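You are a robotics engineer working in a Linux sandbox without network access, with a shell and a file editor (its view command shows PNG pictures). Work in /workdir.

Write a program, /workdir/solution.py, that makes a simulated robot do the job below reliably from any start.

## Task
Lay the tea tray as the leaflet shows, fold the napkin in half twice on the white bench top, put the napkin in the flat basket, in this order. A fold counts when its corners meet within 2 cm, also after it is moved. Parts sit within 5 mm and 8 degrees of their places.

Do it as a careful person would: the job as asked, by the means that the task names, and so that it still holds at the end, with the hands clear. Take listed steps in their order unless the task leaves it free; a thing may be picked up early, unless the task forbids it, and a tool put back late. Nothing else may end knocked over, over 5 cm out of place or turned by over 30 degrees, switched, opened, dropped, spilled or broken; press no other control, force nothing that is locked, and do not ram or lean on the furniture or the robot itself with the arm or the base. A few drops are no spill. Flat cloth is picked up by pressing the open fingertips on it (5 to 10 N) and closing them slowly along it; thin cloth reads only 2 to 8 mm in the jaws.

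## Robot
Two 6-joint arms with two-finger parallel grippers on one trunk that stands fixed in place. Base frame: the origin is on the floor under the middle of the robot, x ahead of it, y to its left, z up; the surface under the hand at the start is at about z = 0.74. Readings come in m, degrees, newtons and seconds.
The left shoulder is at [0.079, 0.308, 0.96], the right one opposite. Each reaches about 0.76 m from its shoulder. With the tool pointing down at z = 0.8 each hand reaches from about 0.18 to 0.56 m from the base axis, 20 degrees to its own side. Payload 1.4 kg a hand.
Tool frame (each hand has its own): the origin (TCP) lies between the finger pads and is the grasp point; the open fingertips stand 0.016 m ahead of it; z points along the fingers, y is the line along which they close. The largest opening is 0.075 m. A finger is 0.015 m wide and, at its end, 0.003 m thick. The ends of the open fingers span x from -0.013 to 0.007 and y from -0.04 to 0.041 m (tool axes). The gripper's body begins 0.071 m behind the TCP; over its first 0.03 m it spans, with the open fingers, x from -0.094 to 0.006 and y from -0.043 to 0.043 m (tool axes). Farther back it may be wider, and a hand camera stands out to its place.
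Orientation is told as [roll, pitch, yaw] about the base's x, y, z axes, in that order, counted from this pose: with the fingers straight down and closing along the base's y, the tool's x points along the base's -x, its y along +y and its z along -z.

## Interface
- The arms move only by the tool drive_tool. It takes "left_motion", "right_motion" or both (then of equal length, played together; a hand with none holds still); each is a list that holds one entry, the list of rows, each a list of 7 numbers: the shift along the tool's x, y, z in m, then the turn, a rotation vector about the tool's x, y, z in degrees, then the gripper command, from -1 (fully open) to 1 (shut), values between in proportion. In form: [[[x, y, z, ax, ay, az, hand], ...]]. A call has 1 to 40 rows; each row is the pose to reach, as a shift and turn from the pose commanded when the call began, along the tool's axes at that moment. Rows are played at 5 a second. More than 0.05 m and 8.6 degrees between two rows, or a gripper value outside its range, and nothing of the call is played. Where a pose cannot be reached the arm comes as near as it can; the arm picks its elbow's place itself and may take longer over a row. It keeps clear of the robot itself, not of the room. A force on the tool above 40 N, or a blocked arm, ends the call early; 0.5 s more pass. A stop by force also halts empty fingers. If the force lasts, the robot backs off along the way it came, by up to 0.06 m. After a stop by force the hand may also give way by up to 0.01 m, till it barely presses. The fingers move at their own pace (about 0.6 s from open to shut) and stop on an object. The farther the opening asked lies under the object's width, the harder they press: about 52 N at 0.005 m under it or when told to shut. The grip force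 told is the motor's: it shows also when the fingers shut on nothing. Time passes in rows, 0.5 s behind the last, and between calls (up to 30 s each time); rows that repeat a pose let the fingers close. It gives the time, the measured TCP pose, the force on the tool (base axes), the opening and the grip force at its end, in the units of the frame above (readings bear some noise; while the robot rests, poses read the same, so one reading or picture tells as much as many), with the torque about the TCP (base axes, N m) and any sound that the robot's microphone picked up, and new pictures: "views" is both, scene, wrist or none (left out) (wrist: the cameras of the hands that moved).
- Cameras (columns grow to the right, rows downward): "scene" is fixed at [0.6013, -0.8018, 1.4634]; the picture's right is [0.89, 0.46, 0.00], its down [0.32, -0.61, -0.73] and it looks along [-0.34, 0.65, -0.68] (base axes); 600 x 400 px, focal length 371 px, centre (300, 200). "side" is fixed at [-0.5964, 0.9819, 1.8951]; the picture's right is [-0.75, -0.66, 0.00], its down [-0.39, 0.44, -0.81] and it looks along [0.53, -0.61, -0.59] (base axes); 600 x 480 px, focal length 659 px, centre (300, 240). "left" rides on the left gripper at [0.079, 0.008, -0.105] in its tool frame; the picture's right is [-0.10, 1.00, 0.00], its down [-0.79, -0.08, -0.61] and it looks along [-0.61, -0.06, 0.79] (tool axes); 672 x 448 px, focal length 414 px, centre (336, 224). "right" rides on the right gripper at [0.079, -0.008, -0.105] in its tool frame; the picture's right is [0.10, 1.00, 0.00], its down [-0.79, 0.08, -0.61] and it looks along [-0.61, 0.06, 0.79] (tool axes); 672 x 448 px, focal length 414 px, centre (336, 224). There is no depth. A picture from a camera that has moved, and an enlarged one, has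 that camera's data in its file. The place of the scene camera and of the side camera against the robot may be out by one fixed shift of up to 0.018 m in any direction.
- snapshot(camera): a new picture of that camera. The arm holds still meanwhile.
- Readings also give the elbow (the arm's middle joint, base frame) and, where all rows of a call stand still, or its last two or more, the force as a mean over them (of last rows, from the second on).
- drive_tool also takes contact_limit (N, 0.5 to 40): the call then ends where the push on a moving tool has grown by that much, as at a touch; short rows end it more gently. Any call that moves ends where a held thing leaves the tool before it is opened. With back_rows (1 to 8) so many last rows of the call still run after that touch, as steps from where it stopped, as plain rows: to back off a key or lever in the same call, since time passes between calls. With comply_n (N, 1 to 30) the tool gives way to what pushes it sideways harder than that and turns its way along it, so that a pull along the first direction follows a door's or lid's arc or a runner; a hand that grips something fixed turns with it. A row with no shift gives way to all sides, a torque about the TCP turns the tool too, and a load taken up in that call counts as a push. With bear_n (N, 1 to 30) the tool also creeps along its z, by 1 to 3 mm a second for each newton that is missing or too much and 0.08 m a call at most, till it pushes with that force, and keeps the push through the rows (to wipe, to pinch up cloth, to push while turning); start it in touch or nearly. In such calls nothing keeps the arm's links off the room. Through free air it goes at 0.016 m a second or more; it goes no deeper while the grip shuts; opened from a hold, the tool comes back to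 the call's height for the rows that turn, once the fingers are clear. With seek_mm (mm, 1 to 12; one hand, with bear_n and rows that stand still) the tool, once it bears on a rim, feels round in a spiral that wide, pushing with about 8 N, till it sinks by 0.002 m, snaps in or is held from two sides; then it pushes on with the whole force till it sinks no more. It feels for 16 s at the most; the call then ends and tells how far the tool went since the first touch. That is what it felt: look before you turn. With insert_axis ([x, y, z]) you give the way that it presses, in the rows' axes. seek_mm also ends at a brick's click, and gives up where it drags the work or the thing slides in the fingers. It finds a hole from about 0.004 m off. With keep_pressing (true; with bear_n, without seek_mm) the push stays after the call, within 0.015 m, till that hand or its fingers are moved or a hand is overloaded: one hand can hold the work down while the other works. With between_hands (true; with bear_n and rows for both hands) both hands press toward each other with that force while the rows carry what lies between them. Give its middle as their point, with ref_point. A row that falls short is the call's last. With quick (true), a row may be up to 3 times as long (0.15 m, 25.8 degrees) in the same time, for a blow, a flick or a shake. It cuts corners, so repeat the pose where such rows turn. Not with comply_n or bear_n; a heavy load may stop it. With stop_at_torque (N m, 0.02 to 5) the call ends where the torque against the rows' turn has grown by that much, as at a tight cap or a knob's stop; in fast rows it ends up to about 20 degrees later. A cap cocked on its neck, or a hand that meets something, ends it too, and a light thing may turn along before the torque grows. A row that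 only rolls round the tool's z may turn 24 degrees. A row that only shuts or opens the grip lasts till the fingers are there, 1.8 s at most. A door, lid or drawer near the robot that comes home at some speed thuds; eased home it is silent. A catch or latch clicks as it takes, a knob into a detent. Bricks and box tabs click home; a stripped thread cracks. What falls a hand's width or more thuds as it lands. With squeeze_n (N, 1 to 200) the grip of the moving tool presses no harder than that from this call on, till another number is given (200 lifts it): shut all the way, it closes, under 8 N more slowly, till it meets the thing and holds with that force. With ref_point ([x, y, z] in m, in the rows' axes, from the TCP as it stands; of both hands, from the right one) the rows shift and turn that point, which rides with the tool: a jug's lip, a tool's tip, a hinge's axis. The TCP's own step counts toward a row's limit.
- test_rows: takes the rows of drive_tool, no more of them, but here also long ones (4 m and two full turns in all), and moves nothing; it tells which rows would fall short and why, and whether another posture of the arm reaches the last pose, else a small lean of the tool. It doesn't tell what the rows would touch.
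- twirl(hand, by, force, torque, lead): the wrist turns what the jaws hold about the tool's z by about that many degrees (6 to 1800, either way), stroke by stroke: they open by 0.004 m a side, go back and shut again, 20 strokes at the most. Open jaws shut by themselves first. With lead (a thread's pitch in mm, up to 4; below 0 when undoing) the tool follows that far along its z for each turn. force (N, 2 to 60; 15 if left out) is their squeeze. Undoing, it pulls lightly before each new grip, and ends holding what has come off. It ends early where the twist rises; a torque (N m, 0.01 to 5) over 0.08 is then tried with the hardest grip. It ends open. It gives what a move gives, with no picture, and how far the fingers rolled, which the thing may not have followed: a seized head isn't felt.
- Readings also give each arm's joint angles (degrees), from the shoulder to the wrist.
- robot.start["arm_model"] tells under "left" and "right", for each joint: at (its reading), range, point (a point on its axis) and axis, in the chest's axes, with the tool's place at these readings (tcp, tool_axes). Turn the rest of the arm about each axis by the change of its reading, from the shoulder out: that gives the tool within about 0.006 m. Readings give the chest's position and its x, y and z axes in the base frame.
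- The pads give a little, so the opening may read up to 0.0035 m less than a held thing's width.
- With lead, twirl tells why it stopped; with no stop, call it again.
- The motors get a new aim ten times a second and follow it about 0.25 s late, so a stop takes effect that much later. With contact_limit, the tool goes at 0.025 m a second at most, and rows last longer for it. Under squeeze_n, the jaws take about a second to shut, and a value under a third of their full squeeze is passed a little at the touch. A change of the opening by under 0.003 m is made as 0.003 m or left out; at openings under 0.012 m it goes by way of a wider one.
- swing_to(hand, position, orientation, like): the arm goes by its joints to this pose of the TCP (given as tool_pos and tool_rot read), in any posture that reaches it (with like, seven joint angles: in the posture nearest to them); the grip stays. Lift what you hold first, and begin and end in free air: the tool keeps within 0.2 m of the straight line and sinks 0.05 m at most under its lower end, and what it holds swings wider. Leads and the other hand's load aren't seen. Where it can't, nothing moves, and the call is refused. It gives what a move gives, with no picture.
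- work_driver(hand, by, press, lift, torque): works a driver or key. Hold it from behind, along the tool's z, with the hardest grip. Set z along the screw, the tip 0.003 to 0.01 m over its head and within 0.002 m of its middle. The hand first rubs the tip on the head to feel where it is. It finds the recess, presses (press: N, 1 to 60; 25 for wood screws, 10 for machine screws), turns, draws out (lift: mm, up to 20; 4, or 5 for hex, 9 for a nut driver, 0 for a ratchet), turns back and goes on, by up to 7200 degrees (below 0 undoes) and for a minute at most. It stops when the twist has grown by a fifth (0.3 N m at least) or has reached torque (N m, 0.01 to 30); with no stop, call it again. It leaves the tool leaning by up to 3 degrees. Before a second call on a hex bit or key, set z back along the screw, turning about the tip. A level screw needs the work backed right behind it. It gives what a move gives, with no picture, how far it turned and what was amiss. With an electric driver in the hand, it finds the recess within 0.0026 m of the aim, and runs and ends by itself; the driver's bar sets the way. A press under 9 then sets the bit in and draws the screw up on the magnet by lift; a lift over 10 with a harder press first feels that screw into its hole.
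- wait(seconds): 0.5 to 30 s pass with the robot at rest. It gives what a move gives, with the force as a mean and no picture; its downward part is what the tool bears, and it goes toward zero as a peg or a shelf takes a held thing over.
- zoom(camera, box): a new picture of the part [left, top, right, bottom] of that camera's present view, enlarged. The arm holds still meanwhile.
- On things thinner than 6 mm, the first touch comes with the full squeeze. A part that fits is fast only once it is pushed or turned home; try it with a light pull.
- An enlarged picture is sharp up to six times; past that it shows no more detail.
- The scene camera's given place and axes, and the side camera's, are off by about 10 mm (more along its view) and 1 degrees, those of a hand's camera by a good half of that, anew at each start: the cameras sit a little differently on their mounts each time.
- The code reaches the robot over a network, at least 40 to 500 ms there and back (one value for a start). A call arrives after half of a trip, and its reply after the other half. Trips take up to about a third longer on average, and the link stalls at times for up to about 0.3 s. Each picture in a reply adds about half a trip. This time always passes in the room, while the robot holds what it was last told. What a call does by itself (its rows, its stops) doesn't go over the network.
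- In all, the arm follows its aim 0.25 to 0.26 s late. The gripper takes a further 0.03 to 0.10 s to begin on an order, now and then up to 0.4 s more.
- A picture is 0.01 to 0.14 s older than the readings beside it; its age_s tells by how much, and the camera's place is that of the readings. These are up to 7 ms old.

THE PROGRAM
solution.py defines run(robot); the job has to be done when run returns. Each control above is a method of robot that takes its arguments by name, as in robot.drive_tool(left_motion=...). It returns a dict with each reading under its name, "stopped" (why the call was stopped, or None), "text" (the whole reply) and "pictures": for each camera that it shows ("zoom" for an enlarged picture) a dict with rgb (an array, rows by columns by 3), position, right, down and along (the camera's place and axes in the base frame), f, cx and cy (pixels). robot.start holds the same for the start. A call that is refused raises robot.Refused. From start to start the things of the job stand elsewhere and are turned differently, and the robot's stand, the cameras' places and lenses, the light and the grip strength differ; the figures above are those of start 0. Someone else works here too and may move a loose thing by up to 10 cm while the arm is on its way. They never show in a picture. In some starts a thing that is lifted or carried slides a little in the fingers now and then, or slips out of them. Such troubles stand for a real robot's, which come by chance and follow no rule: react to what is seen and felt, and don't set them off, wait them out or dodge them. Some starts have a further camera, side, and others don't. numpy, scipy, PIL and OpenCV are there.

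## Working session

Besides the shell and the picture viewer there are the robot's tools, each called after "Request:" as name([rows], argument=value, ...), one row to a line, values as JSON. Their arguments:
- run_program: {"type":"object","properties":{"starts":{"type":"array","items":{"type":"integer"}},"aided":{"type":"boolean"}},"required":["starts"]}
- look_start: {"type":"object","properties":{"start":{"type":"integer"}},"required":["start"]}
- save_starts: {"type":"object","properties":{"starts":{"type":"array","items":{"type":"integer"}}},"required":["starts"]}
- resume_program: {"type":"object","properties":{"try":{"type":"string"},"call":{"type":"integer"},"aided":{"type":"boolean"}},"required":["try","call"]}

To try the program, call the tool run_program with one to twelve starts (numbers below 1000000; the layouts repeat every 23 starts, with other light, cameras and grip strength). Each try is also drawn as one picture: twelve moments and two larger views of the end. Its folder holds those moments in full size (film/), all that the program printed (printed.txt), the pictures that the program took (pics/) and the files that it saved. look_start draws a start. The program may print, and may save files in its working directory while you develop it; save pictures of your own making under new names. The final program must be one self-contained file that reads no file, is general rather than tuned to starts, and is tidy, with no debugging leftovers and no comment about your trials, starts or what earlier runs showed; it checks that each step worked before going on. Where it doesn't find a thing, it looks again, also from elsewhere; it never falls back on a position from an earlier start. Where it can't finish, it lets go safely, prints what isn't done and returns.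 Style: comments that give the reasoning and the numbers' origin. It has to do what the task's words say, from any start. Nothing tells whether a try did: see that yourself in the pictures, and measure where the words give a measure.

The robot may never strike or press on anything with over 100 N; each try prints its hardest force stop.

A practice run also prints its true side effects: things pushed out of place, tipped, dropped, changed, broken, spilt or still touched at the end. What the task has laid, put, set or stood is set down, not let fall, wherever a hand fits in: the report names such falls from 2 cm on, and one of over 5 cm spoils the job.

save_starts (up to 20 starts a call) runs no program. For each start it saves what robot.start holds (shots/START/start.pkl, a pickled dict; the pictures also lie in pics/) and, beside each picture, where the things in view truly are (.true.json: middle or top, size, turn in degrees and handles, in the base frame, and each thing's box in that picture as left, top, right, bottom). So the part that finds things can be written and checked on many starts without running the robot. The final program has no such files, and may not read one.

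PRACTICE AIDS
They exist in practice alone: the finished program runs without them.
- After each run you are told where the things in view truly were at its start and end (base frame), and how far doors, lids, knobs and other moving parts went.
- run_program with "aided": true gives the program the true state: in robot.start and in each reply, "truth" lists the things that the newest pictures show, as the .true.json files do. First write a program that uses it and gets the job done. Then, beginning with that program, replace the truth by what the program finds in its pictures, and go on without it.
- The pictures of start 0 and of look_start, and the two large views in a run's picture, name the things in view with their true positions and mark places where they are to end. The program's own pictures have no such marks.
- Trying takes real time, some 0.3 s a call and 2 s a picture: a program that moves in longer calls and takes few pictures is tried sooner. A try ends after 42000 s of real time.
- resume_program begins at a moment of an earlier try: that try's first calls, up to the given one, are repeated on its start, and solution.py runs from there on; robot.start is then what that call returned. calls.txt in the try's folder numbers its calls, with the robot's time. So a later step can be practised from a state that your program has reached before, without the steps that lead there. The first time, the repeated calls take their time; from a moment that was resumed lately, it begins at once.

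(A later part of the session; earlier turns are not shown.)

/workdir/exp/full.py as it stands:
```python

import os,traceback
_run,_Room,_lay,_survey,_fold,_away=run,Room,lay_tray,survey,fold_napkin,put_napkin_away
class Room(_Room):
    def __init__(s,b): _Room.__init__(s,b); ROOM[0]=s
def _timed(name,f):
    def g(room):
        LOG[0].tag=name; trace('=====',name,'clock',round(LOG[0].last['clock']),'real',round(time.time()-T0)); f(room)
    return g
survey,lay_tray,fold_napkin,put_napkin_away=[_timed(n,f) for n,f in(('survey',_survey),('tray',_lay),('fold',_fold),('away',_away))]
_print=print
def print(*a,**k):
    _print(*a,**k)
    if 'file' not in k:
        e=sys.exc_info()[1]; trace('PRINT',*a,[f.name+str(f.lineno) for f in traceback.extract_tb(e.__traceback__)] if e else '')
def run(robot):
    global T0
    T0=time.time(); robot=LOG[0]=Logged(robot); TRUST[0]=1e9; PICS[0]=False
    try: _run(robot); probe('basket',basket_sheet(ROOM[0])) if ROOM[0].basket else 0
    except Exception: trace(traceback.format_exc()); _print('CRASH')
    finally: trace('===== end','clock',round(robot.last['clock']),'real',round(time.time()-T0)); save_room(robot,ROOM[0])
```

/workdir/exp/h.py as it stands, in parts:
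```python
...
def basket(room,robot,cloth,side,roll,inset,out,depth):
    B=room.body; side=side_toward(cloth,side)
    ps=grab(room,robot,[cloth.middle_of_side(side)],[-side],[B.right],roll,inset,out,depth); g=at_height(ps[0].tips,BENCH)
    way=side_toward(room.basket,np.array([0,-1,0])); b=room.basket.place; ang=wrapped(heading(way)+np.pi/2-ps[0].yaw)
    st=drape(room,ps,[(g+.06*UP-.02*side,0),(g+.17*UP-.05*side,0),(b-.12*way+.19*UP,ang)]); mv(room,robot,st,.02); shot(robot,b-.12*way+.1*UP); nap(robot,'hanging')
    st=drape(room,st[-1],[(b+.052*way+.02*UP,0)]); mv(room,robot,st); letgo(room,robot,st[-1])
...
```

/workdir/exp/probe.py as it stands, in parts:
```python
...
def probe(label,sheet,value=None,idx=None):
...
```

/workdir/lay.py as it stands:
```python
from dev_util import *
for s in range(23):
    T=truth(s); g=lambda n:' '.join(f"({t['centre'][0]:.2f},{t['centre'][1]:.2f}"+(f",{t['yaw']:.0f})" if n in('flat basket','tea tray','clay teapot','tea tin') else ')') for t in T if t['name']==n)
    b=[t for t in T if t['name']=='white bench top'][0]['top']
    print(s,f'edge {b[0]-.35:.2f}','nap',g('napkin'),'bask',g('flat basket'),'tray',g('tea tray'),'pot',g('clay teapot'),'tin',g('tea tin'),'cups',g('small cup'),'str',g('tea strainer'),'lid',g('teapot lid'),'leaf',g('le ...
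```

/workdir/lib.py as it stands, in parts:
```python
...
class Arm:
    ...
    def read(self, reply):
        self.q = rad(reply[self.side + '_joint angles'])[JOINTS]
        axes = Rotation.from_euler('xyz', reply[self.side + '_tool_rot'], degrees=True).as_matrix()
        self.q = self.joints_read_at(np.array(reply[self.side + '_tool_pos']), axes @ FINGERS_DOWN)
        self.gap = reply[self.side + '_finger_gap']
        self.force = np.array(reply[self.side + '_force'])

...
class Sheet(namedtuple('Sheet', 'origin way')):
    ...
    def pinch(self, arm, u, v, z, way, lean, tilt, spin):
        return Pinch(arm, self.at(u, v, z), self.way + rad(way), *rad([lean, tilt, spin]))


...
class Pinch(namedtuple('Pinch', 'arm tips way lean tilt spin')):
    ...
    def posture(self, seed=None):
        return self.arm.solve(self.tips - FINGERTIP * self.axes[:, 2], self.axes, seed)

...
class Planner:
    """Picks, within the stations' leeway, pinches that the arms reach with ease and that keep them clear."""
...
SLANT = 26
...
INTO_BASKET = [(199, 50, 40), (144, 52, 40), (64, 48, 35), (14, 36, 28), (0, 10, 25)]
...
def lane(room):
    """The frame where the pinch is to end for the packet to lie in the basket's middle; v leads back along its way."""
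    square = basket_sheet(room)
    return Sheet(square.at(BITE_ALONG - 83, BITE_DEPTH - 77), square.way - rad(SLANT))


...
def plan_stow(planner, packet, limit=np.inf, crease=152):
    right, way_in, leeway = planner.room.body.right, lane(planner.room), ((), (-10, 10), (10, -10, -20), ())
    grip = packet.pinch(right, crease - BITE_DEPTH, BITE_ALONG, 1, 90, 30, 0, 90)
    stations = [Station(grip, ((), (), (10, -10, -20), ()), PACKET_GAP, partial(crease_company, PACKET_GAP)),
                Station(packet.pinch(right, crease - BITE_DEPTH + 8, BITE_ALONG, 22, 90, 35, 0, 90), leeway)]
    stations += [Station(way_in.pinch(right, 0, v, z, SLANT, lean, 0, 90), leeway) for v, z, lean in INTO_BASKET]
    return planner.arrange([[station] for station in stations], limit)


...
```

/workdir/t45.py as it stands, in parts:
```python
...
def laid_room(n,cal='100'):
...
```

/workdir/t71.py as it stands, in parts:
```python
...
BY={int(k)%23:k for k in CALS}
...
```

```bash
cd /workdir && (timeout 560 python3 t71.py 0,1,2,3,4,5,6,7,8,9,10,11 > /tmp/a1 2>&1 & timeout 560 python3 t71.py 12,13,14,15,16,17,18,19,20,21,22 > /tmp/a2 2>&1; wait); cat /tmp/a1 /tmp/a2 | cut -c1-200
```

```text
0 [ 0.3  -0.03  0.74] 16 18.3 | pick 1.5 f1 16.5 42s [ 0.32 -0.07  0.74] 32 11.6 | lay 10.7 stow 0.1 detour 0.0 [ 47. 413.] 16s
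1 [0.3  0.05 0.74] 8 13.9 | pick 2.2 f1 12.0 24s [ 0.32 -0.04  0.74] 40 3.3 | lay 1.5 stow 0.9 detour 0.0 [ -0. 375.] 9s
2 [0.3  0.13 0.74] 8 18.5 | pick 3.3 f1 13.3 17s [0.32 0.02 0.74] 32 4.6 | lay 4.5 stow 0.0 detour 0.0 [-13. 307.] 10s
3 [0.3  0.07 0.74] 8 14.1 | pick 2.3 f1 12.1 19s [ 0.32 -0.05  0.74] 40 4.5 | lay 2.4 stow 0.9 detour 0.0 [ 83. 345.] 8s
4 [0.3  0.04 0.74] 8 18.4 | pick 2.0 f1 16.6 24s [ 0.32 -0.09  0.74] 32 13.3 | lay 7.0 stow 4.4 detour 0.0 [ 77. 338.] 10s
5 [0.3  0.07 0.74] 0 22.7 | pick 6.3 f1 12.7 7s [ 0.32 -0.05  0.74] 40 5.4 | lay 3.2 stow 0.9 detour 0.0 [-28. 330.] 6s
6 [0.3  0.16 0.74] 24 23.9 | pick 1.7 f1 19.9 11s [0.32 0.08 0.74] 32 1.9 | lay 1.3 stow 0.0 detour 0.5 [-14. 289.] 5s
7 [ 0.3  -0.01  0.74] 24 16.6 | pick 1.3 f1 13.7 20s [ 0.32 -0.02  0.74] 32 10.3 | lay 5.7 stow 2.5 detour 0.0 [ 37. 427.] 9s
8 [0.3  0.1  0.74] 8 12.0 | pick 2.7 f1 9.8 23s [0.32 0.02 0.74] 32 4.3 | lay 0.2 stow 4.1 detour 0.0 [ 41. 371.] 6s
9 [ 0.34 -0.05  0.74] 16 34.7 | pick 4.7 f1 28.9 14s [ 0.34 -0.1   0.74] 24 21.4 | lay 16.8 stow 0.8 detour 0.0 [ 54. 353.] 10s
10 [0.28 0.12 0.74] 8 13.4 | pick 1.5 f1 9.6 12s [0.32 0.01 0.74] 32 2.1 | lay 0.3 stow 1.8 detour 0.0 [ 93. 351.] 3s
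11 [0.32 0.04 0.74] 24 15.7 | pick 0.4 f1 15.7 19s NO SPOT
12 [ 0.3  -0.01  0.74] 24 19.4 | pick 4.4 f1 13.8 29s [ 0.32 -0.05  0.74] 32 10.9 | lay 7.6 stow 3.1 detour 0.0 [ 87. 367.] 13s
13 [0.3  0.09 0.74] 24 18.9 | pick 1.0 f1 15.9 29s [0.32 0.   0.74] 32 4.1 | lay 1.5 stow 2.6 detour 0.0 [ 83. 334.] 7s
14 [0.34 0.03 0.74] 24 25.7 | pick 1.5 f1 24.0 18s [ 0.34 -0.01  0.74] 32 7.2 | lay 5.7 stow 0.0 detour 0.0 [ 93. 342.] 9s
15 [0.36 0.09 0.74] 24 32.7 | pick 1.9 f1 28.9 8s [0.32 0.08 0.74] 32 8.0 | lay 7.4 stow 0.0 detour 0.0 [ 52. 308.] 9s
16 [0.32 0.01 0.74] 24 16.1 | pick 0.2 f1 15.8 28s [ 0.32 -0.    0.74] 24 8.4 | lay 3.8 stow 3.7 detour 0.0 [ 49. 370.] 9s
17 [ 0.3  -0.04  0.74] 8 24.5 | pick 3.1 f1 20.3 14s [ 0.34 -0.1   0.74] 24 17.3 | lay 15.5 stow 0.0 detour 0.0 [  2. 346.] 13s
18 [ 0.34 -0.04  0.74] 16 31.5 | pick 5.7 f1 23.2 5s [ 0.36 -0.09  0.74] 24 17.3 | lay 14.2 stow 0.0 detour 0.0 [-20. 325.] 7s
19 [0.3  0.08 0.74] 8 17.0 | pick 4.1 f1 10.5 9s [ 0.32 -0.04  0.74] 32 3.3 | lay 3.3 stow 0.0 detour 0.0 [ 60. 311.] 5s
20 [ 0.3  -0.04  0.74] 16 25.4 | pick 4.4 f1 19.0 9s [ 0.32 -0.1   0.74] 24 16.4 | lay 13.3 stow 0.0 detour 0.0 [ 28. 337.] 10s
21 [0.36 0.04 0.74] 24 41.3 | pick 3.9 f1 32.4 2s [ 0.32 -0.04  0.74] 24 14.1 | lay 9.5 stow 0.9 detour 0.1 [ 11. 263.] 5s
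22 [ 0.32 -0.03  0.74] 24 18.8 | pick 1.8 f1 16.9 28s [ 0.34 -0.06  0.74] 32 12.3 | lay 8.6 stow 1.9 detour 0.0 [111. 373.] 11s
```

```bash
cd /workdir && cat > t83.py <<'E'
exec(open('t71.py').read().split("for n in map")[0])
for n in (11,4,8,16,12):
    room,C=laid_room(n,BY.get(n,'100')); planner=Planner(room); right=room.body.right; w=lane(room)
    print(n,room.basket.place.round(3),round(np.degrees(room.basket.yaw)),w.origin.round(3))
    for v,z,lean in INTO_BASKET[2:]:
        print('  ',v,end=': ')
        for dw,dl,dt in((0,0,0),(0,0,-10),(0,0,10),(0,0,-20),(0,0,20),(0,-10,0),(0,10,0),(15,0,0),(-15,0,0),(-26,0,0)):
            p=w.pinch(right,0,v,z,SLANT+dw,lean+dl,dt,90); q=p.posture()
            print((dw,dl,dt),None if q is None else (int(np.degrees(q[2])),int(np.degrees(np.minimum(q-right.low,right.high-q).min())),int(planner.gauges[right](q,0)*1e3)),end=' ')
        print()
E
python3 t83.py | sed 's/, /,/g'
```

```text
11 [ 0.283 -0.289  0.74 ] -91 [ 0.234 -0.345  0.74 ]
   64: (0,0,0) (135,37,11) (0,0,-10) (144,28,-9) (0,0,10) (125,39,34) (0,0,-20) (154,18,-26) (0,0,20) (116,29,42) (0,-10,0) (138,34,20) (0,10,0) (130,42,2) (15,0,0) (128,41,28) (-15,0,0) (142,29,2) (-26,0,0) (149,23,0) 
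   14: (0,0,0) (137,35,-1) (0,0,-10) (145,26,-16) (0,0,10) (128,42,16) (0,0,-20) (153,18,-26) (0,0,20) (120,33,35) (0,-10,0) (141,30,6) (0,10,0) (131,40,-13) (15,0,0) (132,39,6) (-15,0,0) (142,29,-2) (-26,0,0) (147,25,-3) 
   0: (0,0,0) (139,33,-24) (0,0,-10) (147,24,-26) (0,0,10) (130,41,-3) (0,0,-20) (155,16,-26) (0,0,20) (121,39,9) (0,-10,0) (144,28,-17) (0,10,0) (132,39,-26) (15,0,0) (135,36,-12) (-15,0,0) (143,28,-25) (-26,0,0) (147,24,-26) 
4 [ 0.29 -0.39  0.74] -91 [ 0.241 -0.446  0.74 ]
   64: (0,0,0) (115,30,21) (0,0,-10) (123,38,0) (0,0,10) (107,22,45) (0,0,-20) (131,40,-20) (0,0,20) (99,13,42) (0,-10,0) (121,37,31) (0,10,0) (108,21,11) (15,0,0) (110,24,40) (-15,0,0) (121,37,11) (-26,0,0) (127,44,8) 
   14: (0,0,0) (116,33,7) (0,0,-10) (123,40,-8) (0,0,10) (109,25,27) (0,0,-20) (130,41,-25) (0,0,20) (101,18,35) (0,-10,0) (123,41,17) (0,10,0) (108,23,-4) (15,0,0) (113,29,18) (-15,0,0) (120,38,5) (-26,0,0) (124,43,4) 
   0: (0,0,0) (118,39,-15) (0,0,-10) (125,47,-26) (0,0,10) (110,32,7) (0,0,-20) (132,40,-26) (0,0,20) (102,24,9) (0,-10,0) (126,46,-7) (0,10,0) (109,29,-20) (15,0,0) (116,36,0) (-15,0,0) (121,44,-17) (-26,0,0) (125,47,-17) 
8 [ 0.299 -0.322  0.74 ] -93 [ 0.248 -0.376  0.74 ]
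   64: (0,0,0) (128,43,21) (0,0,-10) (137,34,-2) (0,0,10) (118,33,44) (0,0,-20) (147,24,-23) (0,0,20) (109,23,42) (0,-10,0) (132,40,29) (0,10,0) (123,36,12) (15,0,0) (121,35,40) (-15,0,0) (136,36,8) (-26,0,0) (142,29,4) 
   14: (0,0,0) (130,41,3) (0,0,-10) (139,33,-14) (0,0,10) (121,36,25) (0,0,-20) (147,24,-26) (0,0,20) (113,27,35) (0,-10,0) (135,37,12) (0,10,0) (124,37,-7) (15,0,0) (126,39,16) (-15,0,0) (136,36,0) (-26,0,0) (140,31,-1) 
   0: (0,0,0) (132,39,-18) (0,0,-10) (141,31,-26) (0,0,10) (123,42,6) (0,0,-20) (149,23,-26) (0,0,20) (114,32,9) (0,-10,0) (137,34,-10) (0,10,0) (125,43,-20) (15,0,0) (128,43,0) (-15,0,0) (137,35,-22) (-26,0,0) (141,31,-23) 
16 [ 0.287 -0.361  0.74 ] -91 [ 0.238 -0.417  0.74 ]
   64: (0,0,0) (118,33,24) (0,0,-10) (126,42,1) (0,0,10) (110,25,46) (0,0,-20) (135,37,-20) (0,0,20) (101,16,42) (0,-10,0) (124,40,32) (0,10,0) (112,25,15) (15,0,0) (113,27,41) (-15,0,0) (125,41,13) (-26,0,0) (130,41,10) 
   14: (0,0,0) (119,36,6) (0,0,-10) (127,44,-10) (0,0,10) (112,28,27) (0,0,-20) (134,38,-26) (0,0,20) (104,20,35) (0,-10,0) (126,44,15) (0,10,0) (112,27,-3) (15,0,0) (116,32,18) (-15,0,0) (124,42,3) (-26,0,0) (128,44,3) 
   0: (0,0,0) (121,43,-15) (0,0,-10) (129,43,-26) (0,0,10) (113,35,8) (0,0,-20) (136,36,-26) (0,0,20) (105,26,9) (0,-10,0) (128,43,-8) (0,10,0) (113,33,-17) (15,0,0) (119,39,0) (-15,0,0) (125,47,-20) (-26,0,0) (128,43,-19) 
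12 [ 0.294 -0.393  0.74 ] -85 [ 0.251 -0.454  0.74 ]
   64: (0,0,0) (115,30,22) (0,0,-10) (122,37,0) (0,0,10) (107,23,46) (0,0,-20) (129,42,-22) (0,0,20) (100,16,42) (0,-10,0) (121,38,31) (0,10,0) (107,21,14) (15,0,0) (111,25,45) (-15,0,0) (120,37,8) (-26,0,0) (125,43,3) 
   14: (0,0,0) (115,34,8) (0,0,-10) (121,40,-10) (0,0,10) (108,27,30) (0,0,-20) (128,44,-26) (0,0,20) (102,21,35) (0,-10,0) (123,43,18) (0,10,0) (107,24,0) (15,0,0) (113,30,26) (-15,0,0) (119,39,1) (-26,0,0) (122,43,0) 
   0: (0,0,0) (117,40,-11) (0,0,-10) (123,47,-26) (0,0,10) (110,34,13) (0,0,-20) (129,42,-26) (0,0,20) (103,27,9) (0,-10,0) (125,46,-4) (0,10,0) (108,30,-2) (15,0,0) (115,37,13) (-15,0,0) (120,45,-20) (-26,0,0) (123,49,-21) 
```

```bash
cd /workdir && python3 - <<'E'
def sub(path, old, new):
    s=open(path).read(); assert s.count(old)==1,(path,old); open(path,'w').write(s.replace(old,new))
sub('src/85_folds.py',"lane(planner.room), ((), (-10, 10), (10, -10, -20), ())","lane(planner.room), ((), (-10, 10), (10, 20, -10, -20), ())")
E
./mk.sh exp/probe.py exp/full.py; cat src/*.py > lib.py; (timeout 560 python3 t71.py 11 > /tmp/a1 2>&1 & timeout 560 python3 t71.py 8 > /tmp/a2 2>&1; wait); cat /tmp/a1 /tmp/a2 | cut -c1-200; python3 lay.py | cut -c1-220 | head -30
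```

```text
11 [0.32 0.04 0.74] 24 15.7 | pick 0.4 f1 15.7 30s [0.34 0.03 0.74] 32 10.2 | lay 4.4 stow 5.8 detour 0.0 [ 92. 368.] 14s
8 [0.3  0.1  0.74] 8 12.0 | pick 2.7 f1 9.8 28s [0.32 0.02 0.74] 32 4.3 | lay 0.2 stow 4.1 detour 0.0 [ 41. 371.] 9s
0 edge 0.18 nap (0.38,-0.15) bask (0.28,-0.45,-91) tray (0.31,0.22,-93) pot (0.52,0.07,4) tin (0.43,0.40,87) cups (0.58,0.26) (0.44,-0.38) (0.61,-0.47) str (0.56,-0.35) lid (0.44,-0.49) leaf (0.74,-0.14)
1 edge 0.23 nap (0.43,-0.05) bask (0.34,-0.38,-94) tray (0.34,0.30,-93) pot (0.59,0.21,25) tin (0.51,0.38,99) cups (0.63,0.38) (0.63,-0.23) (0.55,-0.38) str (0.59,-0.47) lid (0.52,-0.26) leaf 
2 edge 0.23 nap (0.45,0.05) bask (0.35,-0.28,-99) tray (0.37,0.39,-87) pot (0.58,0.32,0) tin (0.76,0.35,-31) cups (0.65,0.53) (0.68,-0.34) (0.64,-0.24) str (0.55,-0.17) lid (0.55,-0.35) leaf 
3 edge 0.18 nap (0.38,-0.05) bask (0.35,-0.37,13) tray (0.31,0.28,-87) pot (0.52,0.17,-8) tin (0.48,0.43,-46) cups (0.51,0.33) (0.60,-0.55) (0.59,-0.18) str (0.60,-0.00) lid (0.54,-0.46) leaf 
4 edge 0.18 nap (0.33,-0.09) bask (0.29,-0.39,-91) tray (0.31,0.24,-96) pot (0.56,0.14,1) tin (0.50,0.36,23) cups (0.71,0.19) (0.55,-0.42) (0.61,-0.18) str (0.61,-0.34) lid (0.45,-0.33) leaf 
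5 edge 0.23 nap (0.43,-0.05) bask (0.35,-0.35,-102) tray (0.36,0.26,-90) pot (0.58,0.17,-7) tin (0.54,0.40,117) cups (0.67,0.32) (0.63,-0.22) (0.56,-0.44) str (0.52,-0.24) lid (0.67,-0.52) leaf 
6 edge 0.18 nap (0.36,0.10) bask (0.35,-0.20,-102) tray (0.32,0.47,88) pot (0.54,0.41,-46) tin (0.48,0.54,74) cups (0.60,0.26) (0.62,-0.14) (0.46,-0.38) str (0.55,-0.41) lid (0.59,0.01) leaf (0.76,0.16)
7 edge 0.18 nap (0.35,-0.15) bask (0.29,-0.42,-90) tray (0.28,0.22,-83) pot (0.58,0.09,3) tin (0.55,0.27,26) cups (0.46,0.21) (0.45,-0.65) (0.61,-0.32) str (0.56,-0.52) lid (0.54,-0.43) leaf 
8 edge 0.18 nap (0.38,-0.00) bask (0.30,-0.32,-93) tray (0.32,0.42,-77) pot (0.54,0.25,10) tin (0.62,0.45,-54) cups (0.30,0.23) (0.51,-0.21) (0.51,-0.43) str (0.60,-0.33) lid (0.50,-0.30) leaf 
9 edge 0.18 nap (0.38,-0.15) bask (0.31,-0.43,-92) tray (0.35,0.13,-180) pot (0.57,0.18,82) tin (0.48,0.33,-168) cups (0.58,0.00) (0.54,-0.55) (0.57,-0.63) str (0.59,-0.14) lid (0.60,-0.31) leaf 
10 edge 0.18 nap (0.38,-0.00) bask (0.29,-0.31,-86) tray (0.30,0.35,-91) pot (0.53,0.23,-14) tin (0.71,0.34,104) cups (0.48,0.46) (0.55,-0.20) (0.66,-0.27) str (0.46,-0.19) lid (0.57,-0.46) leaf 
11 edge 0.18 nap (0.38,-0.00) bask (0.28,-0.29,-91) tray (0.37,0.49,86) pot (0.55,0.25,-9) tin (0.59,0.38,-148) cups (0.62,0.48) (0.70,-0.27) (0.55,-0.36) str (0.55,-0.45) lid (0.46,-0.28) leaf 
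12 edge 0.18 nap (0.37,-0.11) bask (0.29,-0.39,-85) tray (0.36,0.24,-81) pot (0.57,0.17,180) tin (0.60,0.43,-125) cups (0.55,0.33) (0.58,-0.35) (0.66,-0.44) str (0.52,-0.47) lid (0.56,-0.26) leaf 
13 edge 0.18 nap (0.37,-0.01) bask (0.29,-0.30,-89) tray (0.28,0.33,-90) pot (0.50,0.22,4) tin (0.53,0.44,-97) cups (0.55,0.37) (0.69,-0.43) (0.52,-0.35) str (0.57,-0.15) lid (0.46,-0.49) leaf 
14 edge 0.18 nap (0.36,-0.05) bask (0.33,-0.33,-83) tray (0.33,0.25,-98) pot (0.53,0.19,-96) tin (0.61,0.33,-168) cups (0.39,0.49) (0.51,-0.36) (0.46,-0.53) str (0.67,-0.36) lid (0.58,-0.12) leaf 
15 edge 0.23 nap (0.48,0.04) bask (0.35,-0.22,-84) tray (0.35,0.37,-93) pot (0.55,0.28,-7) tin (0.65,0.47,126) cups (0.35,0.56) (0.55,-0.23) (0.61,-0.38) str (0.50,-0.41) lid (0.67,-0.18) leaf 
16 edge 0.18 nap (0.38,-0.05) bask (0.29,-0.36,-91) tray (0.30,0.24,-93) pot (0.50,0.23,-14) tin (0.49,0.48,78) cups (0.47,0.40) (0.51,-0.26) (0.58,-0.18) str (0.47,-0.39) lid (0.58,-0.35) leaf (0.77,-0.05)
17 edge 0.23 nap (0.39,-0.15) bask (0.36,-0.46,-91) tray (0.34,0.16,-89) pot (0.54,0.09,-6) tin (0.57,0.23,167) cups (0.62,0.36) (0.56,-0.38) (0.58,-0.54) str (0.63,-0.14) lid (0.71,-0.37) leaf 
18 edge 0.23 nap (0.42,-0.16) bask (0.38,-0.43,-98) tray (0.35,0.15,-85) pot (0.59,0.19,-22) tin (0.36,0.34,1) cups (0.66,0.34) (0.58,-0.38) (0.68,-0.41) str (0.57,-0.48) lid (0.72,-0.57) leaf 
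19 edge 0.23 nap (0.45,-0.06) bask (0.34,-0.34,-84) tray (0.36,0.28,-90) pot (0.56,0.19,3) tin (0.76,0.27,-118) cups (0.49,0.48) (0.54,-0.30) (0.53,-0.40) str (0.71,-0.32) lid (0.74,-0.41) leaf 
20 edge 0.18 nap (0.46,-0.14) bask (0.32,-0.44,-91) tray (0.32,0.15,-95) pot (0.53,0.16,176) tin (0.44,0.32,-13) cups (0.61,0.33) (0.58,-0.32) (0.48,-0.53) str (0.48,-0.41) lid (0.58,-0.59) leaf 
21 edge 0.23 nap (0.41,-0.05) bask (0.37,-0.32,-92) tray (0.37,0.24,-90) pot (0.57,0.18,1) tin (0.38,0.45,-75) cups (0.55,0.37) (0.63,-0.20) (0.59,-0.47) str (0.58,-0.32) lid (0.37,-0.52) leaf (0.75,0.06)
22 edge 0.18 nap (0.41,-0.11) bask (0.29,-0.40,-84) tray (0.31,0.20,-90) pot (0.56,0.14,9) tin (0.47,0.29,65) cups (0.67,0.26) (0.66,-0.37) (0.53,-0.43) str (0.58,-0.28) lid (0.64,-0.53) leaf 
```

Request:
run_program(starts=[18,11,101], aided=true)

```text
start 18: the program ran to its end; ended at 1482 s after 849 calls; force stops 0; side effects: none; picture: runs/041_start18/film.png
truly, at the start (base frame, m): tea tray middle [0.351, 0.151, 0.748], turned -85.0 degrees; clay teapot middle [0.588, 0.19, 0.773], turned -22.0 degrees; tea tin middle [0.364, 0.338, 0.774], turned 1.0 degrees; small cup middle [0.659, 0.342, 0.768], turned -49.0 degrees; small cup middle [0.577, -0.377, 0.768], turned -33.0 degrees; small cup middle [0.677, -0.415, 0.768], turned 177.0 degrees; tea strainer middle [0.572, -0.48, 0.758], turned 71.0 degrees; teapot lid middle [0.723, -0.571, 0.753], turned -3.0 degrees; napkin middle [0.416, -0.159, 0.74], its own corners [[0.255, -0.007, 0.742], [0.264, -0.309, 0.741], [0.568, -0.305, 0.741], [0.558, -0.003, 0.741]], 100% lying open; white bench top top [0.578, -0.15, 0.74], turned -90.0 degrees; napkin basket top [0.38, -0.426, 0.744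], turned -98.0 degrees; flat basket middle [0.38, -0.426, 0.754], turned -98.0 degrees
truly, at the end (base frame, m): tea tray middle [0.351, 0.151, 0.748], turned -85.0 degrees; clay teapot middle [0.395, 0.181, 0.781], turned -85.0 degrees; tea tin middle [0.407, 0.081, 0.782], turned -86.0 degrees; small cup middle [0.288, 0.22, 0.776], turned 28.0 degrees; small cup middle [0.292, 0.147, 0.776], turned 32.0 degrees; small cup middle [0.3, -0.104, 0.769], turned -123.0 degrees; tea strainer middle [0.379, 0.203, 0.798], turned 177.0 degrees; teapot lid middle [0.38, 0.204, 0.823], turned 146.0 degrees; napkin middle [0.416, -0.159, 0.74], its own corners [[0.255, -0.007, 0.742], [0.264, -0.309, 0.741], [0.568, -0.305, 0.741], [0.558, -0.003, 0.741]], 100% lying open; white bench top top [0.578, -0.15, 0.74], turned -90.0 degrees; napkin basket top [0.38, -0.426, 0.744], turned -98.0 degrees; flat basket middle [0.38, -0.426, 0.754], turned -98.0 degrees
Trying again: the lid is not where it was.
Trying again: no hand can get hold of the lid.
Trying again: no hand can get hold of the lid.
Trying again: no hand can get hold of the lid.
Trying again: the cup is not where it was.
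Trying again: the place of the cup is not to be seen.
Trying again: the place of the cup is not to be seen.
Trying again: the place of the cup is not to be seen.
Trying again: the place of the cup is not to be seen.
Trying again: the place of the cup is not to be seen.
Trying again: the place of the cup is not to be seen.
Giving up: the cup could not be put in its place.
Not done: laying the tea tray, folding the napkin twice, putting the napkin in the basket.

start 11: the program ran to its end; ended at 804 s after 416 calls; force stops 0; side effects: none; picture: runs/041_start11/film.png
truly, at the start (base frame, m): tea tray middle [0.373, 0.486, 0.748], turned 86.0 degrees; clay teapot middle [0.55, 0.246, 0.773], turned -9.0 degrees; tea tin middle [0.592, 0.383, 0.774], turned -148.0 degrees; small cup middle [0.625, 0.484, 0.768], turned -12.0 degrees; small cup middle [0.697, -0.273, 0.768], turned 96.0 degrees; small cup middle [0.554, -0.358, 0.768], turned 58.0 degrees; tea strainer middle [0.546, -0.449, 0.758], turned 82.0 degrees; teapot lid middle [0.456, -0.282, 0.753], turned -28.0 degrees; napkin middle [0.384, -0.001, 0.74], its own corners [[0.229, 0.158, 0.742], [0.226, -0.145, 0.741], [0.53, -0.153, 0.741], [0.532, 0.149, 0.741]], 100% lying open; white bench top top [0.528, 0.0, 0.74], turned -90.0 degrees; napkin basket top [0.283, -0.289, 0.744], turned -91.0 degrees; flat basket middle [0.283, -0.289, 0.754], turned -91.0 degrees
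truly, at the end (base frame, m): tea tray middle [0.373, 0.486, 0.748], turned 86.0 degrees; clay teapot middle [0.322, 0.467, 0.781], turned 86.0 degrees; tea tin middle [0.527, 0.423, 0.774], turned -145.0 degrees; small cup middle [0.625, 0.484, 0.768], turned -12.0 degrees; small cup middle [0.697, -0.273, 0.768], turned 96.0 degrees; small cup middle [0.554, -0.358, 0.768], turned 58.0 degrees; tea strainer middle [0.334, 0.443, 0.798], turned 126.0 degrees; teapot lid middle [0.335, 0.443, 0.823], turned 32.0 degrees; napkin middle [0.384, -0.001, 0.74], its own corners [[0.229, 0.158, 0.742], [0.226, -0.145, 0.741], [0.53, -0.153, 0.741], [0.532, 0.149, 0.741]], 100% lying open; white bench top top [0.528, 0.0, 0.74], turned -90.0 degrees; napkin basket top [0.283, -0.289, 0.744], turned -91.0 degrees; flat basket middle [0.283, -0.289, 0.754], turned -91.0 degrees
Trying again: the tin is not where it was.
Trying again: the place of the tin is not to be seen.
Trying again: the place of the tin is not to be seen.
Trying again: the place of the tin is not to be seen.
Trying again: the place of the tin is not to be seen.
Trying again: the place of the tin is not to be seen.
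Giving up: the tin could not be put in its place.
Not done: laying the tea tray, folding the napkin twice, putting the napkin in the basket.

start 101: the program ran to its end; ended at 1030 s after 618 calls; force stops 0; side effects: none; picture: runs/041_start101/film.png
truly, at the start (base frame, m): tea tray middle [0.347, 0.134, 0.748], turned -180.0 degrees; clay teapot middle [0.567, 0.177, 0.773], turned 82.0 degrees; tea tin middle [0.476, 0.33, 0.774], turned -168.0 degrees; small cup middle [0.585, 0.003, 0.768], turned -136.0 degrees; small cup middle [0.543, -0.553, 0.768], turned 179.0 degrees; small cup middle [0.573, -0.633, 0.768], turned -79.0 degrees; tea strainer middle [0.587, -0.145, 0.758], turned 49.0 degrees; teapot lid middle [0.605, -0.311, 0.753], turned -73.0 degrees; napkin middle [0.384, -0.151, 0.74], its own corners [[0.229, 0.008, 0.742], [0.226, -0.295, 0.741], [0.53, -0.303, 0.741], [0.532, -0.001, 0.741]], 100% lying open; white bench top top [0.528, -0.15, 0.74], turned -90.0 degrees; napkin basket top [0.306, -0.435, 0.744], turned -92.0 degrees; flat basket middle [0.306, -0.435, 0.754], turned -92.0 degrees
truly, at the end (base frame, m): tea tray middle [0.347, 0.134, 0.748], turned 180.0 degrees; clay teapot middle [0.371, 0.084, 0.781], turned -180.0 degrees; tea tin middle [0.274, 0.084, 0.782], turned -179.0 degrees; small cup middle [0.423, 0.191, 0.776], turned -104.0 degrees; small cup middle [0.543, -0.553, 0.768], turned 179.0 degrees; small cup middle [0.573, -0.633, 0.768], turned -79.0 degrees; tea strainer middle [0.393, 0.1, 0.798], turned 80.0 degrees; teapot lid middle [0.393, 0.1, 0.823], turned -44.0 degrees; napkin middle [0.384, -0.151, 0.74], its own corners [[0.229, 0.008, 0.742], [0.226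, -0.295, 0.741], [0.53, -0.303, 0.741], [0.532, -0.001, 0.741]], 100% lying open; white bench top top [0.528, -0.15, 0.74], turned -90.0 degrees; napkin basket top [0.306, -0.435, 0.744], turned -92.0 degrees; flat basket middle [0.306, -0.435, 0.754], turned -92.0 degrees
Trying again: the right arm could not be calibrated.
Trying again: the right arm could not be calibrated.
Trying again: the place of the cup is not to be seen.
Trying again: the place of the cup is not to be seen.
Trying again: the place of the cup is not to be seen.
Trying again: the place of the cup is not to be seen.
Trying again: the place of the cup is not to be seen.
Trying again: the place of the cup is not to be seen.
Giving up: the cup could not be put in its place.
Not done: laying the tea tray, folding the napkin twice, putting the napkin in the basket.
```

```bash
cd /workdir; for s in 11 101; do echo "## $s"; grep -v "^[0-9]* \(load\|before\|down\|grip\) " runs/041_start$s/trace.txt | cut -c1-170 | head -75; done
```

```text
## 11
0 ===== survey clock 0 real 0
25 calibrate left 7 0 [0.8,1.,1.2,0.9,1.1,1.7,1.2]
54 calibrate right 7 3 [0.3,1.8,0.9,0.8,1.2,1.,1.,1.7]
57 LANDMARK Tray [1.6,1.2,0.4] -0.1
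57 leaflet 0.5746731 [0.65,0.099,0.74]
57 ===== tray clock 147 real 652
57 HOP teapot left True 1.1 [0.333,0.444,0.748] [(-113, 0), (-19, 0)]
59 look teapot 0.82 [-5.2,-3.9,-2.5]
62 look teapot 0.91 [0.5,0.3,1.]
71 ring [0.,0.3,-0.1]
76 ring [0.1,0.4,0.2]
84 ring [1.5,-0.6,0.2]
84 CHECK teapot 0.96 [-0.7,-0.3,1.7] 0.0 0.1
84 HOP strainer right False 0.7 [0.29,-0.04,0.74] [(74, 0), (59, 0)]
87 look strainer 0.91 [0.7,1.4,-4.7]
90 look strainer 0.89 [0.4,0.3,-1.5]
109 HOP strainer left True 0.7 [0.332,0.444,0.781] [(-46, 0), (14, 0)]
112 look strainer 0.89 [-3.1,-9.3,2.8]
115 look strainer 1.0 [0.1,-0.3,-0.6]
121 host 0.96 [1.,0.8,-0.2]
123 host 0.95 [2.2,-0.,-0.3]
131 host 0.97 [1.5,-0.6,0.3]
131 CHECK strainer 1.0 [-0.1,-0.6,0.2] 1.2 0.0
131 HOP lid right False 1.1 [0.29,-0.04,0.74] [(14, 0), (29, 0)]
134 look lid 0.92 [1.2,-1.8,-4.6]
138 look lid 0.98 [0.8,-0.7,1.]
154 HOP lid left True 1.1 [0.332,0.443,0.811] [(-46, 0), (-1, 0)]
157 look lid 1.0 [-5.2,-6.6,2.8]
160 look lid 1.0 [-0.2,-0.3,0.5]
166 host 0.91 [1.3,0.8,-0.2]
171 host 0.93 [1.4,-0.4,-0.3]
180 host 0.96 [1.4,-0.7,0.7]
180 CHECK lid 0.79 [1.1,0.2,-0.3] 1.3 0.0
180 HOP tin left False 1.7 [0.47,0.26,0.74] [(2, 16), (2, 16)]
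182 look tin 0.76 [-2.3,-5.7,-1.2]
186 look tin 0.0 [0.,0.,0.]
186 PRINT Trying again: the tin is not where it was. ['bring1821', 'pick_up1606']
192 LANDMARK Tray [0.7,2.6,1.] 0.1
194 look tin 0.0 [0.,0.,0.]
202 HOP tin left True 1.6 [0.325,0.565,0.748] [(-82, 0), (-213, 0)]
204 look tin 0.78 [-2.5,-3.7,-2.9]
208 look tin 0.86 [0.2,1.2,1.4]
217 ring too little of the rings in view
222 ring too little of the rings in view
226 PRINT Trying again: the place of the tin is not to be seen. ['bring1822', 'put_down1697']
244 LANDMARK Tray [1.4,2.1,1.1] 0.2
246 look tin 0.73 [3.3,2.6,-0.1]
246 HOP tin left True 1.5 [0.325,0.565,0.748] [(-84, 0), (-213, 0)]
248 look tin 0.77 [-3.6,-4.3,-1.4]
252 look tin 0.87 [0.,1.4,1.7]
261 ring too little of the rings in view
266 ring too little of the rings in view
267 PRINT Trying again: the place of the tin is not to be seen. ['bring1822', 'put_down1697']
286 LANDMARK Tray [1.3,2.5,1.4] 0.2
288 look tin 0.73 [3.4,1.7,-0.5]
288 HOP tin left True 1.4 [0.325,0.565,0.748] [(-84, 0), (-213, 0)]
290 look tin 0.77 [-3.8,-4.3,-1.2]
294 look tin 0.89 [-0.1,0.9,1.]
303 ring too little of the rings in view
308 ring too little of the rings in view
312 PRINT Trying again: the place of the tin is not to be seen. ['bring1822', 'put_down1697']
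331 LANDMARK Tray [1.,2.4,1.2] 0.2
333 look tin 0.72 [4.3,1.1,0.3]
333 HOP tin left True 1.4 [0.325,0.565,0.748] [(-86, 0), (-213, 0)]
335 look tin 0.77 [-4.,-4.5,-1.]
339 look tin 0.86 [-0.9,2.7,0.5]
348 ring too little of the rings in view
352 ring no rings in view
356 PRINT Trying again: the place of the tin is not to be seen. ['bring1822', 'put_down1697']
373 LANDMARK Tray [1.5,2.,1.2] 0.2
375 look tin 0.73 [3.9,1.3,0.2]
375 HOP tin left True 1.2 [0.325,0.565,0.748] [(-86, 0), (-213, 0)]
377 look tin 0.82 [-4.2,-3.6,-0.7]
380 look tin 0.88 [-0.2,0.4,0.8]
389 ring too little of the rings in view
## 101
0 ===== survey clock 0 real 0
25 calibrate left 7 0 [1.1,1.5,1.8,0.9,1.1,1.4,1.5]
54 calibrate right 7 3 [1.2,0.7,1.9,0.7,2.3,1.,1.9,2.5,3.1,4.]
54 calibrate right 7 3 [0.9,0.6,1.6,0.7,2.2,0.9,1.9,2.6,3.4]
54 PRINT Trying again: the right arm could not be calibrated. ['calibrate_both1408', 'calibrate1372']
77 calibrate left 7 0 [0.9,0.9,1.7,1.,1.3,1.5,1.4]
106 calibrate right 7 3 [1.2,0.7,2.,0.8,2.,1.1,1.7,2.4,3.,3.7]
106 calibrate right 7 3 [0.9,0.5,1.8,0.8,1.9,0.9,1.7,2.6,3.3]
106 calibrate right 7 3 [0.7,0.5,1.5,0.8,1.7,0.9,1.5,3.]
106 PRINT Trying again: the right arm could not be calibrated. ['calibrate_both1408', 'calibrate1372']
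129 calibrate left 7 0 [1.,1.,1.6,0.9,1.1,1.4,1.5]
158 calibrate right 7 3 [1.4,0.6,2.1,0.9,1.5,1.2,1.8,2.3,3.1,3.7]
158 calibrate right 7 3 [1.2,0.4,1.9,0.9,1.3,1.,1.8,2.5,3.4]
158 calibrate right 7 3 [0.9,0.5,1.6,0.9,1.2,0.9,1.7,2.9]
161 LANDMARK Tray [2.2,-2.4,0.5] -0.2
161 leaflet 0.5971887 [0.677,-0.095,0.74]
186 ===== tray clock 462 real 1760
186 HOP teapot left True 2.9 [0.392,0.098,0.748] [(-38, 16), (60, 16)]
189 look teapot 0.82 [-0.4,-3.3,-0.6]
193 look teapot 0.81 [0.,0.3,0.1]
202 ring [-0.8,0.7,1.2]
207 ring [0.1,0.9,1.1]
218 ring [-0.4,1.3,0.9]
218 CHECK teapot 0.94 [2.9,-1.2,0.9] 0.0 0.4
218 HOP strainer right True 2.4 [0.395,0.097,0.78] [(14, 24), (44, 24)]
221 look strainer 0.95 [0.,2.2,-6.4]
225 look strainer 0.75 [0.8,-0.2,-0.6]
234 host 0.57 [-3.7,1.6,-1.4]
239 host 0.69 [-4.1,1.6,-1.3]
250 host 0.51 [-4.3,1.5,-0.1]
250 CHECK strainer 0.99 [0.1,1.2,-0.1] 1.5 0.0
250 HOP lid right True 3.0 [0.395,0.098,0.81] [(0, 24), (30, 24)]
252 look lid 0.96 [-1.8,-7.,-6.]
256 look lid 0.98 [0.3,2.2,0.3]
265 host 0.31 [-4.3,0.8,-0.4]
270 host 0.27 [-3.6,0.6,-0.6]
281 host 0.21 [-4.1,1.,0.]
284 host 0.89 [-0.6,-1.2,1.9]
284 CHECK lid 0.85 [0.1,0.,-0.7] 1.0 0.0
284 HOP tin left True 0.5 [0.272,0.082,0.748] [(13, 0), (0, 0)]
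286 look tin 0.63 [-3.5,-4.2,-1.7]
289 look tin 0.68 [-0.5,-2.2,0.8]
296 ring [-0.,-0.3,-0.1]
301 ring [1.2,0.7,0.3]
312 ring [2.,0.7,-0.3]
312 CHECK tin 0.91 [1.5,-0.7,2.7] 0.0 1.0
312 HOP cup left False 2.7 [0.47,0.35,0.74] [(-30, 32), (0, 32)]
314 look cup 0.7 [1.7,-5.8,-2.5]
318 look cup 0.75 [-3.8,-2.5,1.8]
334 HOP cup left True 0.6 [0.421,0.191,0.748] [(-1, 0), (-16, 0)]
336 look cup 0.8 [5.8,-1.4,-4.2]
339 look cup 0.78 [-0.8,-0.1,2.]
345 ring too little of the rings in view
350 ring too little of the rings in view
354 PRINT Trying again: the place of the cup is not to be seen. ['bring1822', 'put_down1697']
372 LANDMARK Tray [1.8,-2.5,0.8] 0.0
374 look cup 0.93 [7.1,1.9,-5.4]
374 HOP cup left True 0.6 [0.421,0.191,0.748] [(-1, 0), (-16, 0)]
376 look cup 0.81 [-5.2,-1.8,2.4]
380 look cup 0.82 [0.3,-2.2,1.2]
387 ring too little of the rings in view
390 ring too little of the rings in view
394 PRINT Trying again: the place of the cup is not to be seen. ['bring1822', 'put_down1697']
413 LANDMARK Tray [1.8,-2.6,0.3] 0.0
415 look cup 0.94 [6.3,3.,-3.1]
415 HOP cup left True 0.6 [0.421,0.191,0.748] [(-2, 0), (-17, 0)]
417 look cup 0.77 [-4.9,-1.5,2.4]
419 look cup 0.81 [0.5,-2.3,0.7]
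428 ring too little of the rings in view
433 ring too little of the rings in view
435 PRINT Trying again: the place of the cup is not to be seen. ['bring1822', 'put_down1697']
453 LANDMARK Tray [1.8,-2.4,0.7] 0.0
455 look cup 0.94 [6.4,1.3,-3.3]
455 HOP cup left True 0.6 [0.421,0.191,0.748] [(-1, 0), (-16, 0)]
457 look cup 0.82 [-4.4,-1.2,2.4]
```

```bash
cd /workdir && grep -v "^[0-9]* \(load\|before\|down\|grip\) " runs/041_start18/trace.txt | cut -c1-170 | head -120
```

```text
0 ===== survey clock 0 real 0
37 calibrate left 7 0 [0.8,1.1,1.3,0.9,1.4,1.2,1.4]
66 calibrate right 7 3 [1.1,0.7,1.3,0.9,1.5,0.5,1.2,1.4,1.7,2.3]
69 LANDMARK Tray [1.8,-0.9,0.4] -0.1
69 leaflet 0.5970675 [0.728,-0.145,0.74]
69 ===== tray clock 186 real 835
69 HOP teapot left True 1.3 [0.383,0.199,0.748] [(-262, 0), (35, 0)]
71 look teapot 0.71 [-3.3,4.1,-4.5]
75 look teapot 0.85 [-0.2,0.9,2.1]
84 ring [2.2,1.4,-1.2]
89 ring [2.4,3.1,-1.5]
98 ring too little of the rings in view
100 ring [2.,-0.6,-0.8]
100 CHECK teapot 0.93 [0.3,1.5,1.6] 0.0 0.1
100 HOP strainer right False 1.6 [0.29,-0.1,0.74] [(-16, 16), (44, 16)]
103 look strainer 0.94 [3.1,1.7,-3.3]
107 look strainer 0.93 [0.9,-0.3,0.3]
126 HOP strainer left True 0.6 [0.383,0.2,0.781] [(-61, 0), (-16, 0)]
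129 look strainer 0.87 [-0.2,-9.9,5.1]
133 look strainer 0.93 [-0.5,-0.4,0.1]
142 host 0.99 [2.4,1.2,-1.8]
147 host 0.93 [1.6,0.7,-1.]
156 host 0.93 [-2.6,1.5,-0.4]
156 CHECK strainer 0.99 [1.,0.7,-0.2] 0.3 0.0
156 HOP lid right False 7.3 [0.29,-0.1,0.74] [(-15, 52), (-269, 52)]
159 look lid 0.55 [7.3,-4.4,-5.7]
163 look lid 0.35 [5.2,-0.7,-0.6]
163 PRINT Trying again: the lid is not where it was. ['bring1821', 'pick_up1606']
170 LANDMARK Tray [1.3,-0.5,0.] -0.0
173 look lid 0.97 [8.7,-0.,-2.4]
173 PRINT Trying again: no hand can get hold of the lid. ['bring1815', 'draw_near1778']
180 LANDMARK Tray [1.6,-0.6,0.2] -0.0
183 look lid 0.94 [-0.2,0.2,0.1]
183 PRINT Trying again: no hand can get hold of the lid. ['bring1815', 'draw_near1778']
190 LANDMARK Tray [1.2,-0.6,0.2] -0.0
193 look lid 0.95 [-0.3,0.1,-0.1]
193 PRINT Trying again: no hand can get hold of the lid. ['bring1815', 'draw_near1778']
200 LANDMARK Tray [1.2,-0.9,0.1] -0.0
203 look lid 0.9 [-0.2,0.1,0.4]
206 look lid 1.0 [-9.4,-1.6,-0.6]
209 dome [-0.709,-0.976,-1.428] [-2.,1.1,4.9]
210 drawn [-2.416,1.834,-11.43] [6.4,-3.3,0.7]
219 LANDMARK Tray [1.,-0.7,-0.1] -0.0
222 look lid 0.98 [51.2,-14.3,0.6]
225 look lid 0.97 [-10.8,-1.7,-0.6]
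228 dome [0.175,-0.983,-1.004] [1.1,-0.4,4.9]
229 drawn [-2.697,2.502,-11.309] [6.7,-3.1,-0.9]
238 LANDMARK Tray [1.1,-0.6,0.3] -0.0
241 look lid 0.98 [55.6,-16.1,0.3]
244 look lid 1.0 [-11.3,-1.3,0.1]
248 dome [-0.434,-1.22,-1.658] [-2.,2.3,4.9]
249 drawn [-4.378,1.893,-12.163] [7.5,-2.6,-0.3]
258 LANDMARK Tray [0.9,-0.8,0.3] -0.0
261 look lid 0.98 [50.9,-14.,0.2]
263 look lid 0.97 [-10.6,-1.6,-2.]
267 dome [0.08,-1.37,-0.544] [-5.6,3.2,6.7]
268 drawn [-3.269,2.278,-10.57] [5.9,-1.7,-0.9]
277 LANDMARK Tray [1.,-1.,0.3] -0.0
280 look lid 0.97 [53.5,-15.1,1.]
282 look lid 1.0 [-10.8,-1.6,-0.4]
287 dome [-1.586,-1.613,-1.168] [-1.8,1.6,6.7]
288 drawn [-3.857,2.566,-11.303] [5.2,-2.1,-1.]
297 LANDMARK Tray [1.2,-0.7,-0.] -0.0
300 look lid 0.97 [52.1,-15.5,0.9]
302 look lid 0.97 [-10.5,-1.1,-1.]
305 dome [-0.887,-0.026,-1.382] [-2.2,1.7,5.4]
306 drawn [-4.885,3.388,-11.539] [5.1,-1.3,-1.3]
315 LANDMARK Tray [1.1,-0.8,0.1] -0.0
318 look lid 0.98 [51.,-16.6,0.6]
318 HOP lid right False 6.5 [0.29,-0.1,0.74] [(-15, 46), (-269, 46)]
320 look lid 0.53 [-7.1,-0.8,2.6]
323 look lid 0.51 [0.6,0.1,-0.]
339 HOP lid left True 1.1 [0.384,0.201,0.811] [(-60, 0), (-15, 0)]
342 look lid 0.97 [0.2,-10.3,5.]
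345 look lid 1.0 [-0.9,-0.4,0.3]
352 host 0.88 [-2.1,2.4,-2.2]
357 host 0.91 [-1.3,1.8,-1.2]
368 host 0.98 [-2.5,1.1,-0.1]
368 CHECK lid 0.85 [1.4,0.9,-0.4] 1.5 0.0
368 HOP tin left True 0.7 [0.409,0.081,0.748] [(16, 0), (-70, 0)]
370 look tin 0.64 [1.2,-1.8,-1.]
373 look tin 0.71 [-0.4,-1.4,-1.3]
379 ring [-0.8,-4.7,-0.8]
384 ring [-1.1,-4.9,-0.9]
391 ring [0.1,-1.9,0.2]
391 CHECK tin 0.96 [-0.7,-0.3,1.2] 0.0 0.1
391 HOP cup left True 4.0 [0.287,0.22,0.748] [(-1, 24), (-31, 24)]
393 look cup 0.0 [-29.,23.,0.]
393 PRINT Trying again: the cup is not where it was. ['bring1821', 'pick_up1599']
399 LANDMARK Tray [1.2,-0.6,1.1] 0.0
401 look cup 0.0 [-33.,27.,0.]
405 HOP cup left True 1.1 [0.287,0.22,0.748] [(-90, 0), (-15, 0)]
407 look cup 0.74 [-3.5,-8.6,-4.6]
411 look cup 0.93 [-4.2,0.2,1.3]
417 ring [1.5,-0.9,-0.2]
420 ring [1.8,-2.,-2.7]
430 ring [1.5,-1.1,-0.4]
430 CHECK cup 0.87 [3.1,-1.1,0.8] 0.0 0.0
430 HOP cup left True 0.6 [0.287,0.22,0.748] [(-16, 0), (-16, 0)]
432 look cup 0.74 [1.8,0.1,-0.6]
435 look cup 0.84 [0.2,-0.2,-1.1]
441 ring [1.5,-0.9,-0.7]
444 ring [1.7,-2.2,-3.]
453 ring [1.4,-1.4,-1.]
453 CHECK cup 0.82 [3.4,-0.9,1.] 0.0 0.0
453 HOP cup left True 0.6 [0.287,0.22,0.748] [(-15, 0), (-15, 0)]
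455 look cup 0.74 [1.6,0.1,-0.3]
458 look cup 0.85 [0.2,-0.5,-1.5]
467 ring [1.6,-1.,-0.3]
472 ring [2.,-1.8,-1.8]
483 ring [1.5,-1.2,-0.6]
483 CHECK cup 0.88 [3.5,-0.9,0.8] 0.0 0.0
483 HOP cup right True 1.8 [0.294,0.145,0.748] [(-1, 16), (74, 16)]
486 look cup 0.69 [-4.5,4.8,-4.1]
489 look cup 0.86 [-0.7,-0.2,1.6]
498 ring [-2.4,5.3,1.4]
503 ring too little of the rings in view
510 ring too little of the rings in view
513 ring [0.4,-2.8,1.3]
513 CHECK cup 0.9 [0.3,-0.,-0.5] 0.0 0.0
```

```bash
cd /workdir && for s in 11 101 18; do grep "=====" runs/041_start$s/trace.txt | tr '\n' ' '; echo; ls -l --time-style=full-iso runs/041_start$s | awk '{print $7,$9}' | cut -c1-8,19- | tr '\n' ' '; echo; done; for d in runs/014_start*; do echo -n "$d $(grep -c 'ring too\|ring no' $d/trace.txt) "; done; echo; cat seq.py | head -30; tail -5 runs/041_start18/calls.txt; ls runs/041_start18/pics | head -3; df -h /workdir | tail -1; uptime
```

```text
0 ===== survey clock 0 real 0 57 ===== tray clock 147 real 652 416 ===== end clock 804 real 2973 
  00:00:00 calls.txt 10:48:02 film 00:00:00 film.png 10:46:50 log.pkl 10:45:39 pics 10:44:51 printed.txt 09:57:14 solution.py 10:46:49 trace.txt 
0 ===== survey clock 0 real 0 186 ===== tray clock 462 real 1760 618 ===== end clock 1030 real 3669 
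  00:00:00 calls.txt 10:59:18 film 00:00:00 film.png 10:58:26 log.pkl 10:57:22 pics 10:57:08 printed.txt 09:57:14 solution.py 10:58:26 trace.txt 
0 ===== survey clock 0 real 0 69 ===== tray clock 186 real 835 849 ===== end clock 1482 real 5116 
  00:00:00 calls.txt 11:23:58 film 00:00:00 film.png 11:22:32 log.pkl 11:20:50 pics 11:20:26 printed.txt 09:57:14 solution.py 11:22:32 trace.txt 
runs/014_start100 0 runs/014_start101 0 runs/014_start102 0 runs/014_start103 0 runs/014_start104 0 runs/014_start105 0 runs/014_start106 0 runs/014_start107 0 runs/014_start108 0 runs/014_start109 0 runs/014_start111 0 runs/014_start112 0 
import sys
from dev_util import *
# seq.py cols scale tag run:start,...  all pictures of a tag ; optional slice a:b
cols=int(sys.argv[1]); sc=float(sys.argv[2]); ims=[];lab=[]
for spec in sys.argv[3:]:
    run,starts,tag,*sl=spec.split('/')
    for s in starts.split(','):
        L=loadlog(f'{run}_start{s}'); es=[e for e in L['log'] if e['r'].get('pictures') and e['tag']==tag]
        if sl: es=[es[int(i)] for i in sl[0].split(',') if -len(es)<=int(i)<len(es)]
        for e in es:
            im=pic(e)['rgb']
            if e['args'].get('camera') in('left','right'): im=im[::-1,::-1]
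            ims.append(cv2.resize(im,(int(672*sc),int(448*sc)),interpolation=cv2.INTER_AREA)); lab.append(f"{s} {e['n']} {e['args'].get('camera','')[:1]}")
sheet(ims,cols,'v/a.png',lab)
845 1473.4 s drive_tool
846 1474.7 s drive_tool
847 1475.6 s swing_to
848 1476.5 s drive_tool
849 1481.5 s drive_tool
000_left.json
000_left.png
000_right.json
/dev/vda        252G  4.9G   77G   6% /
 11:25:33 up  4:36,  0 users,  load average: 0.04, 0.04, 0.04
```

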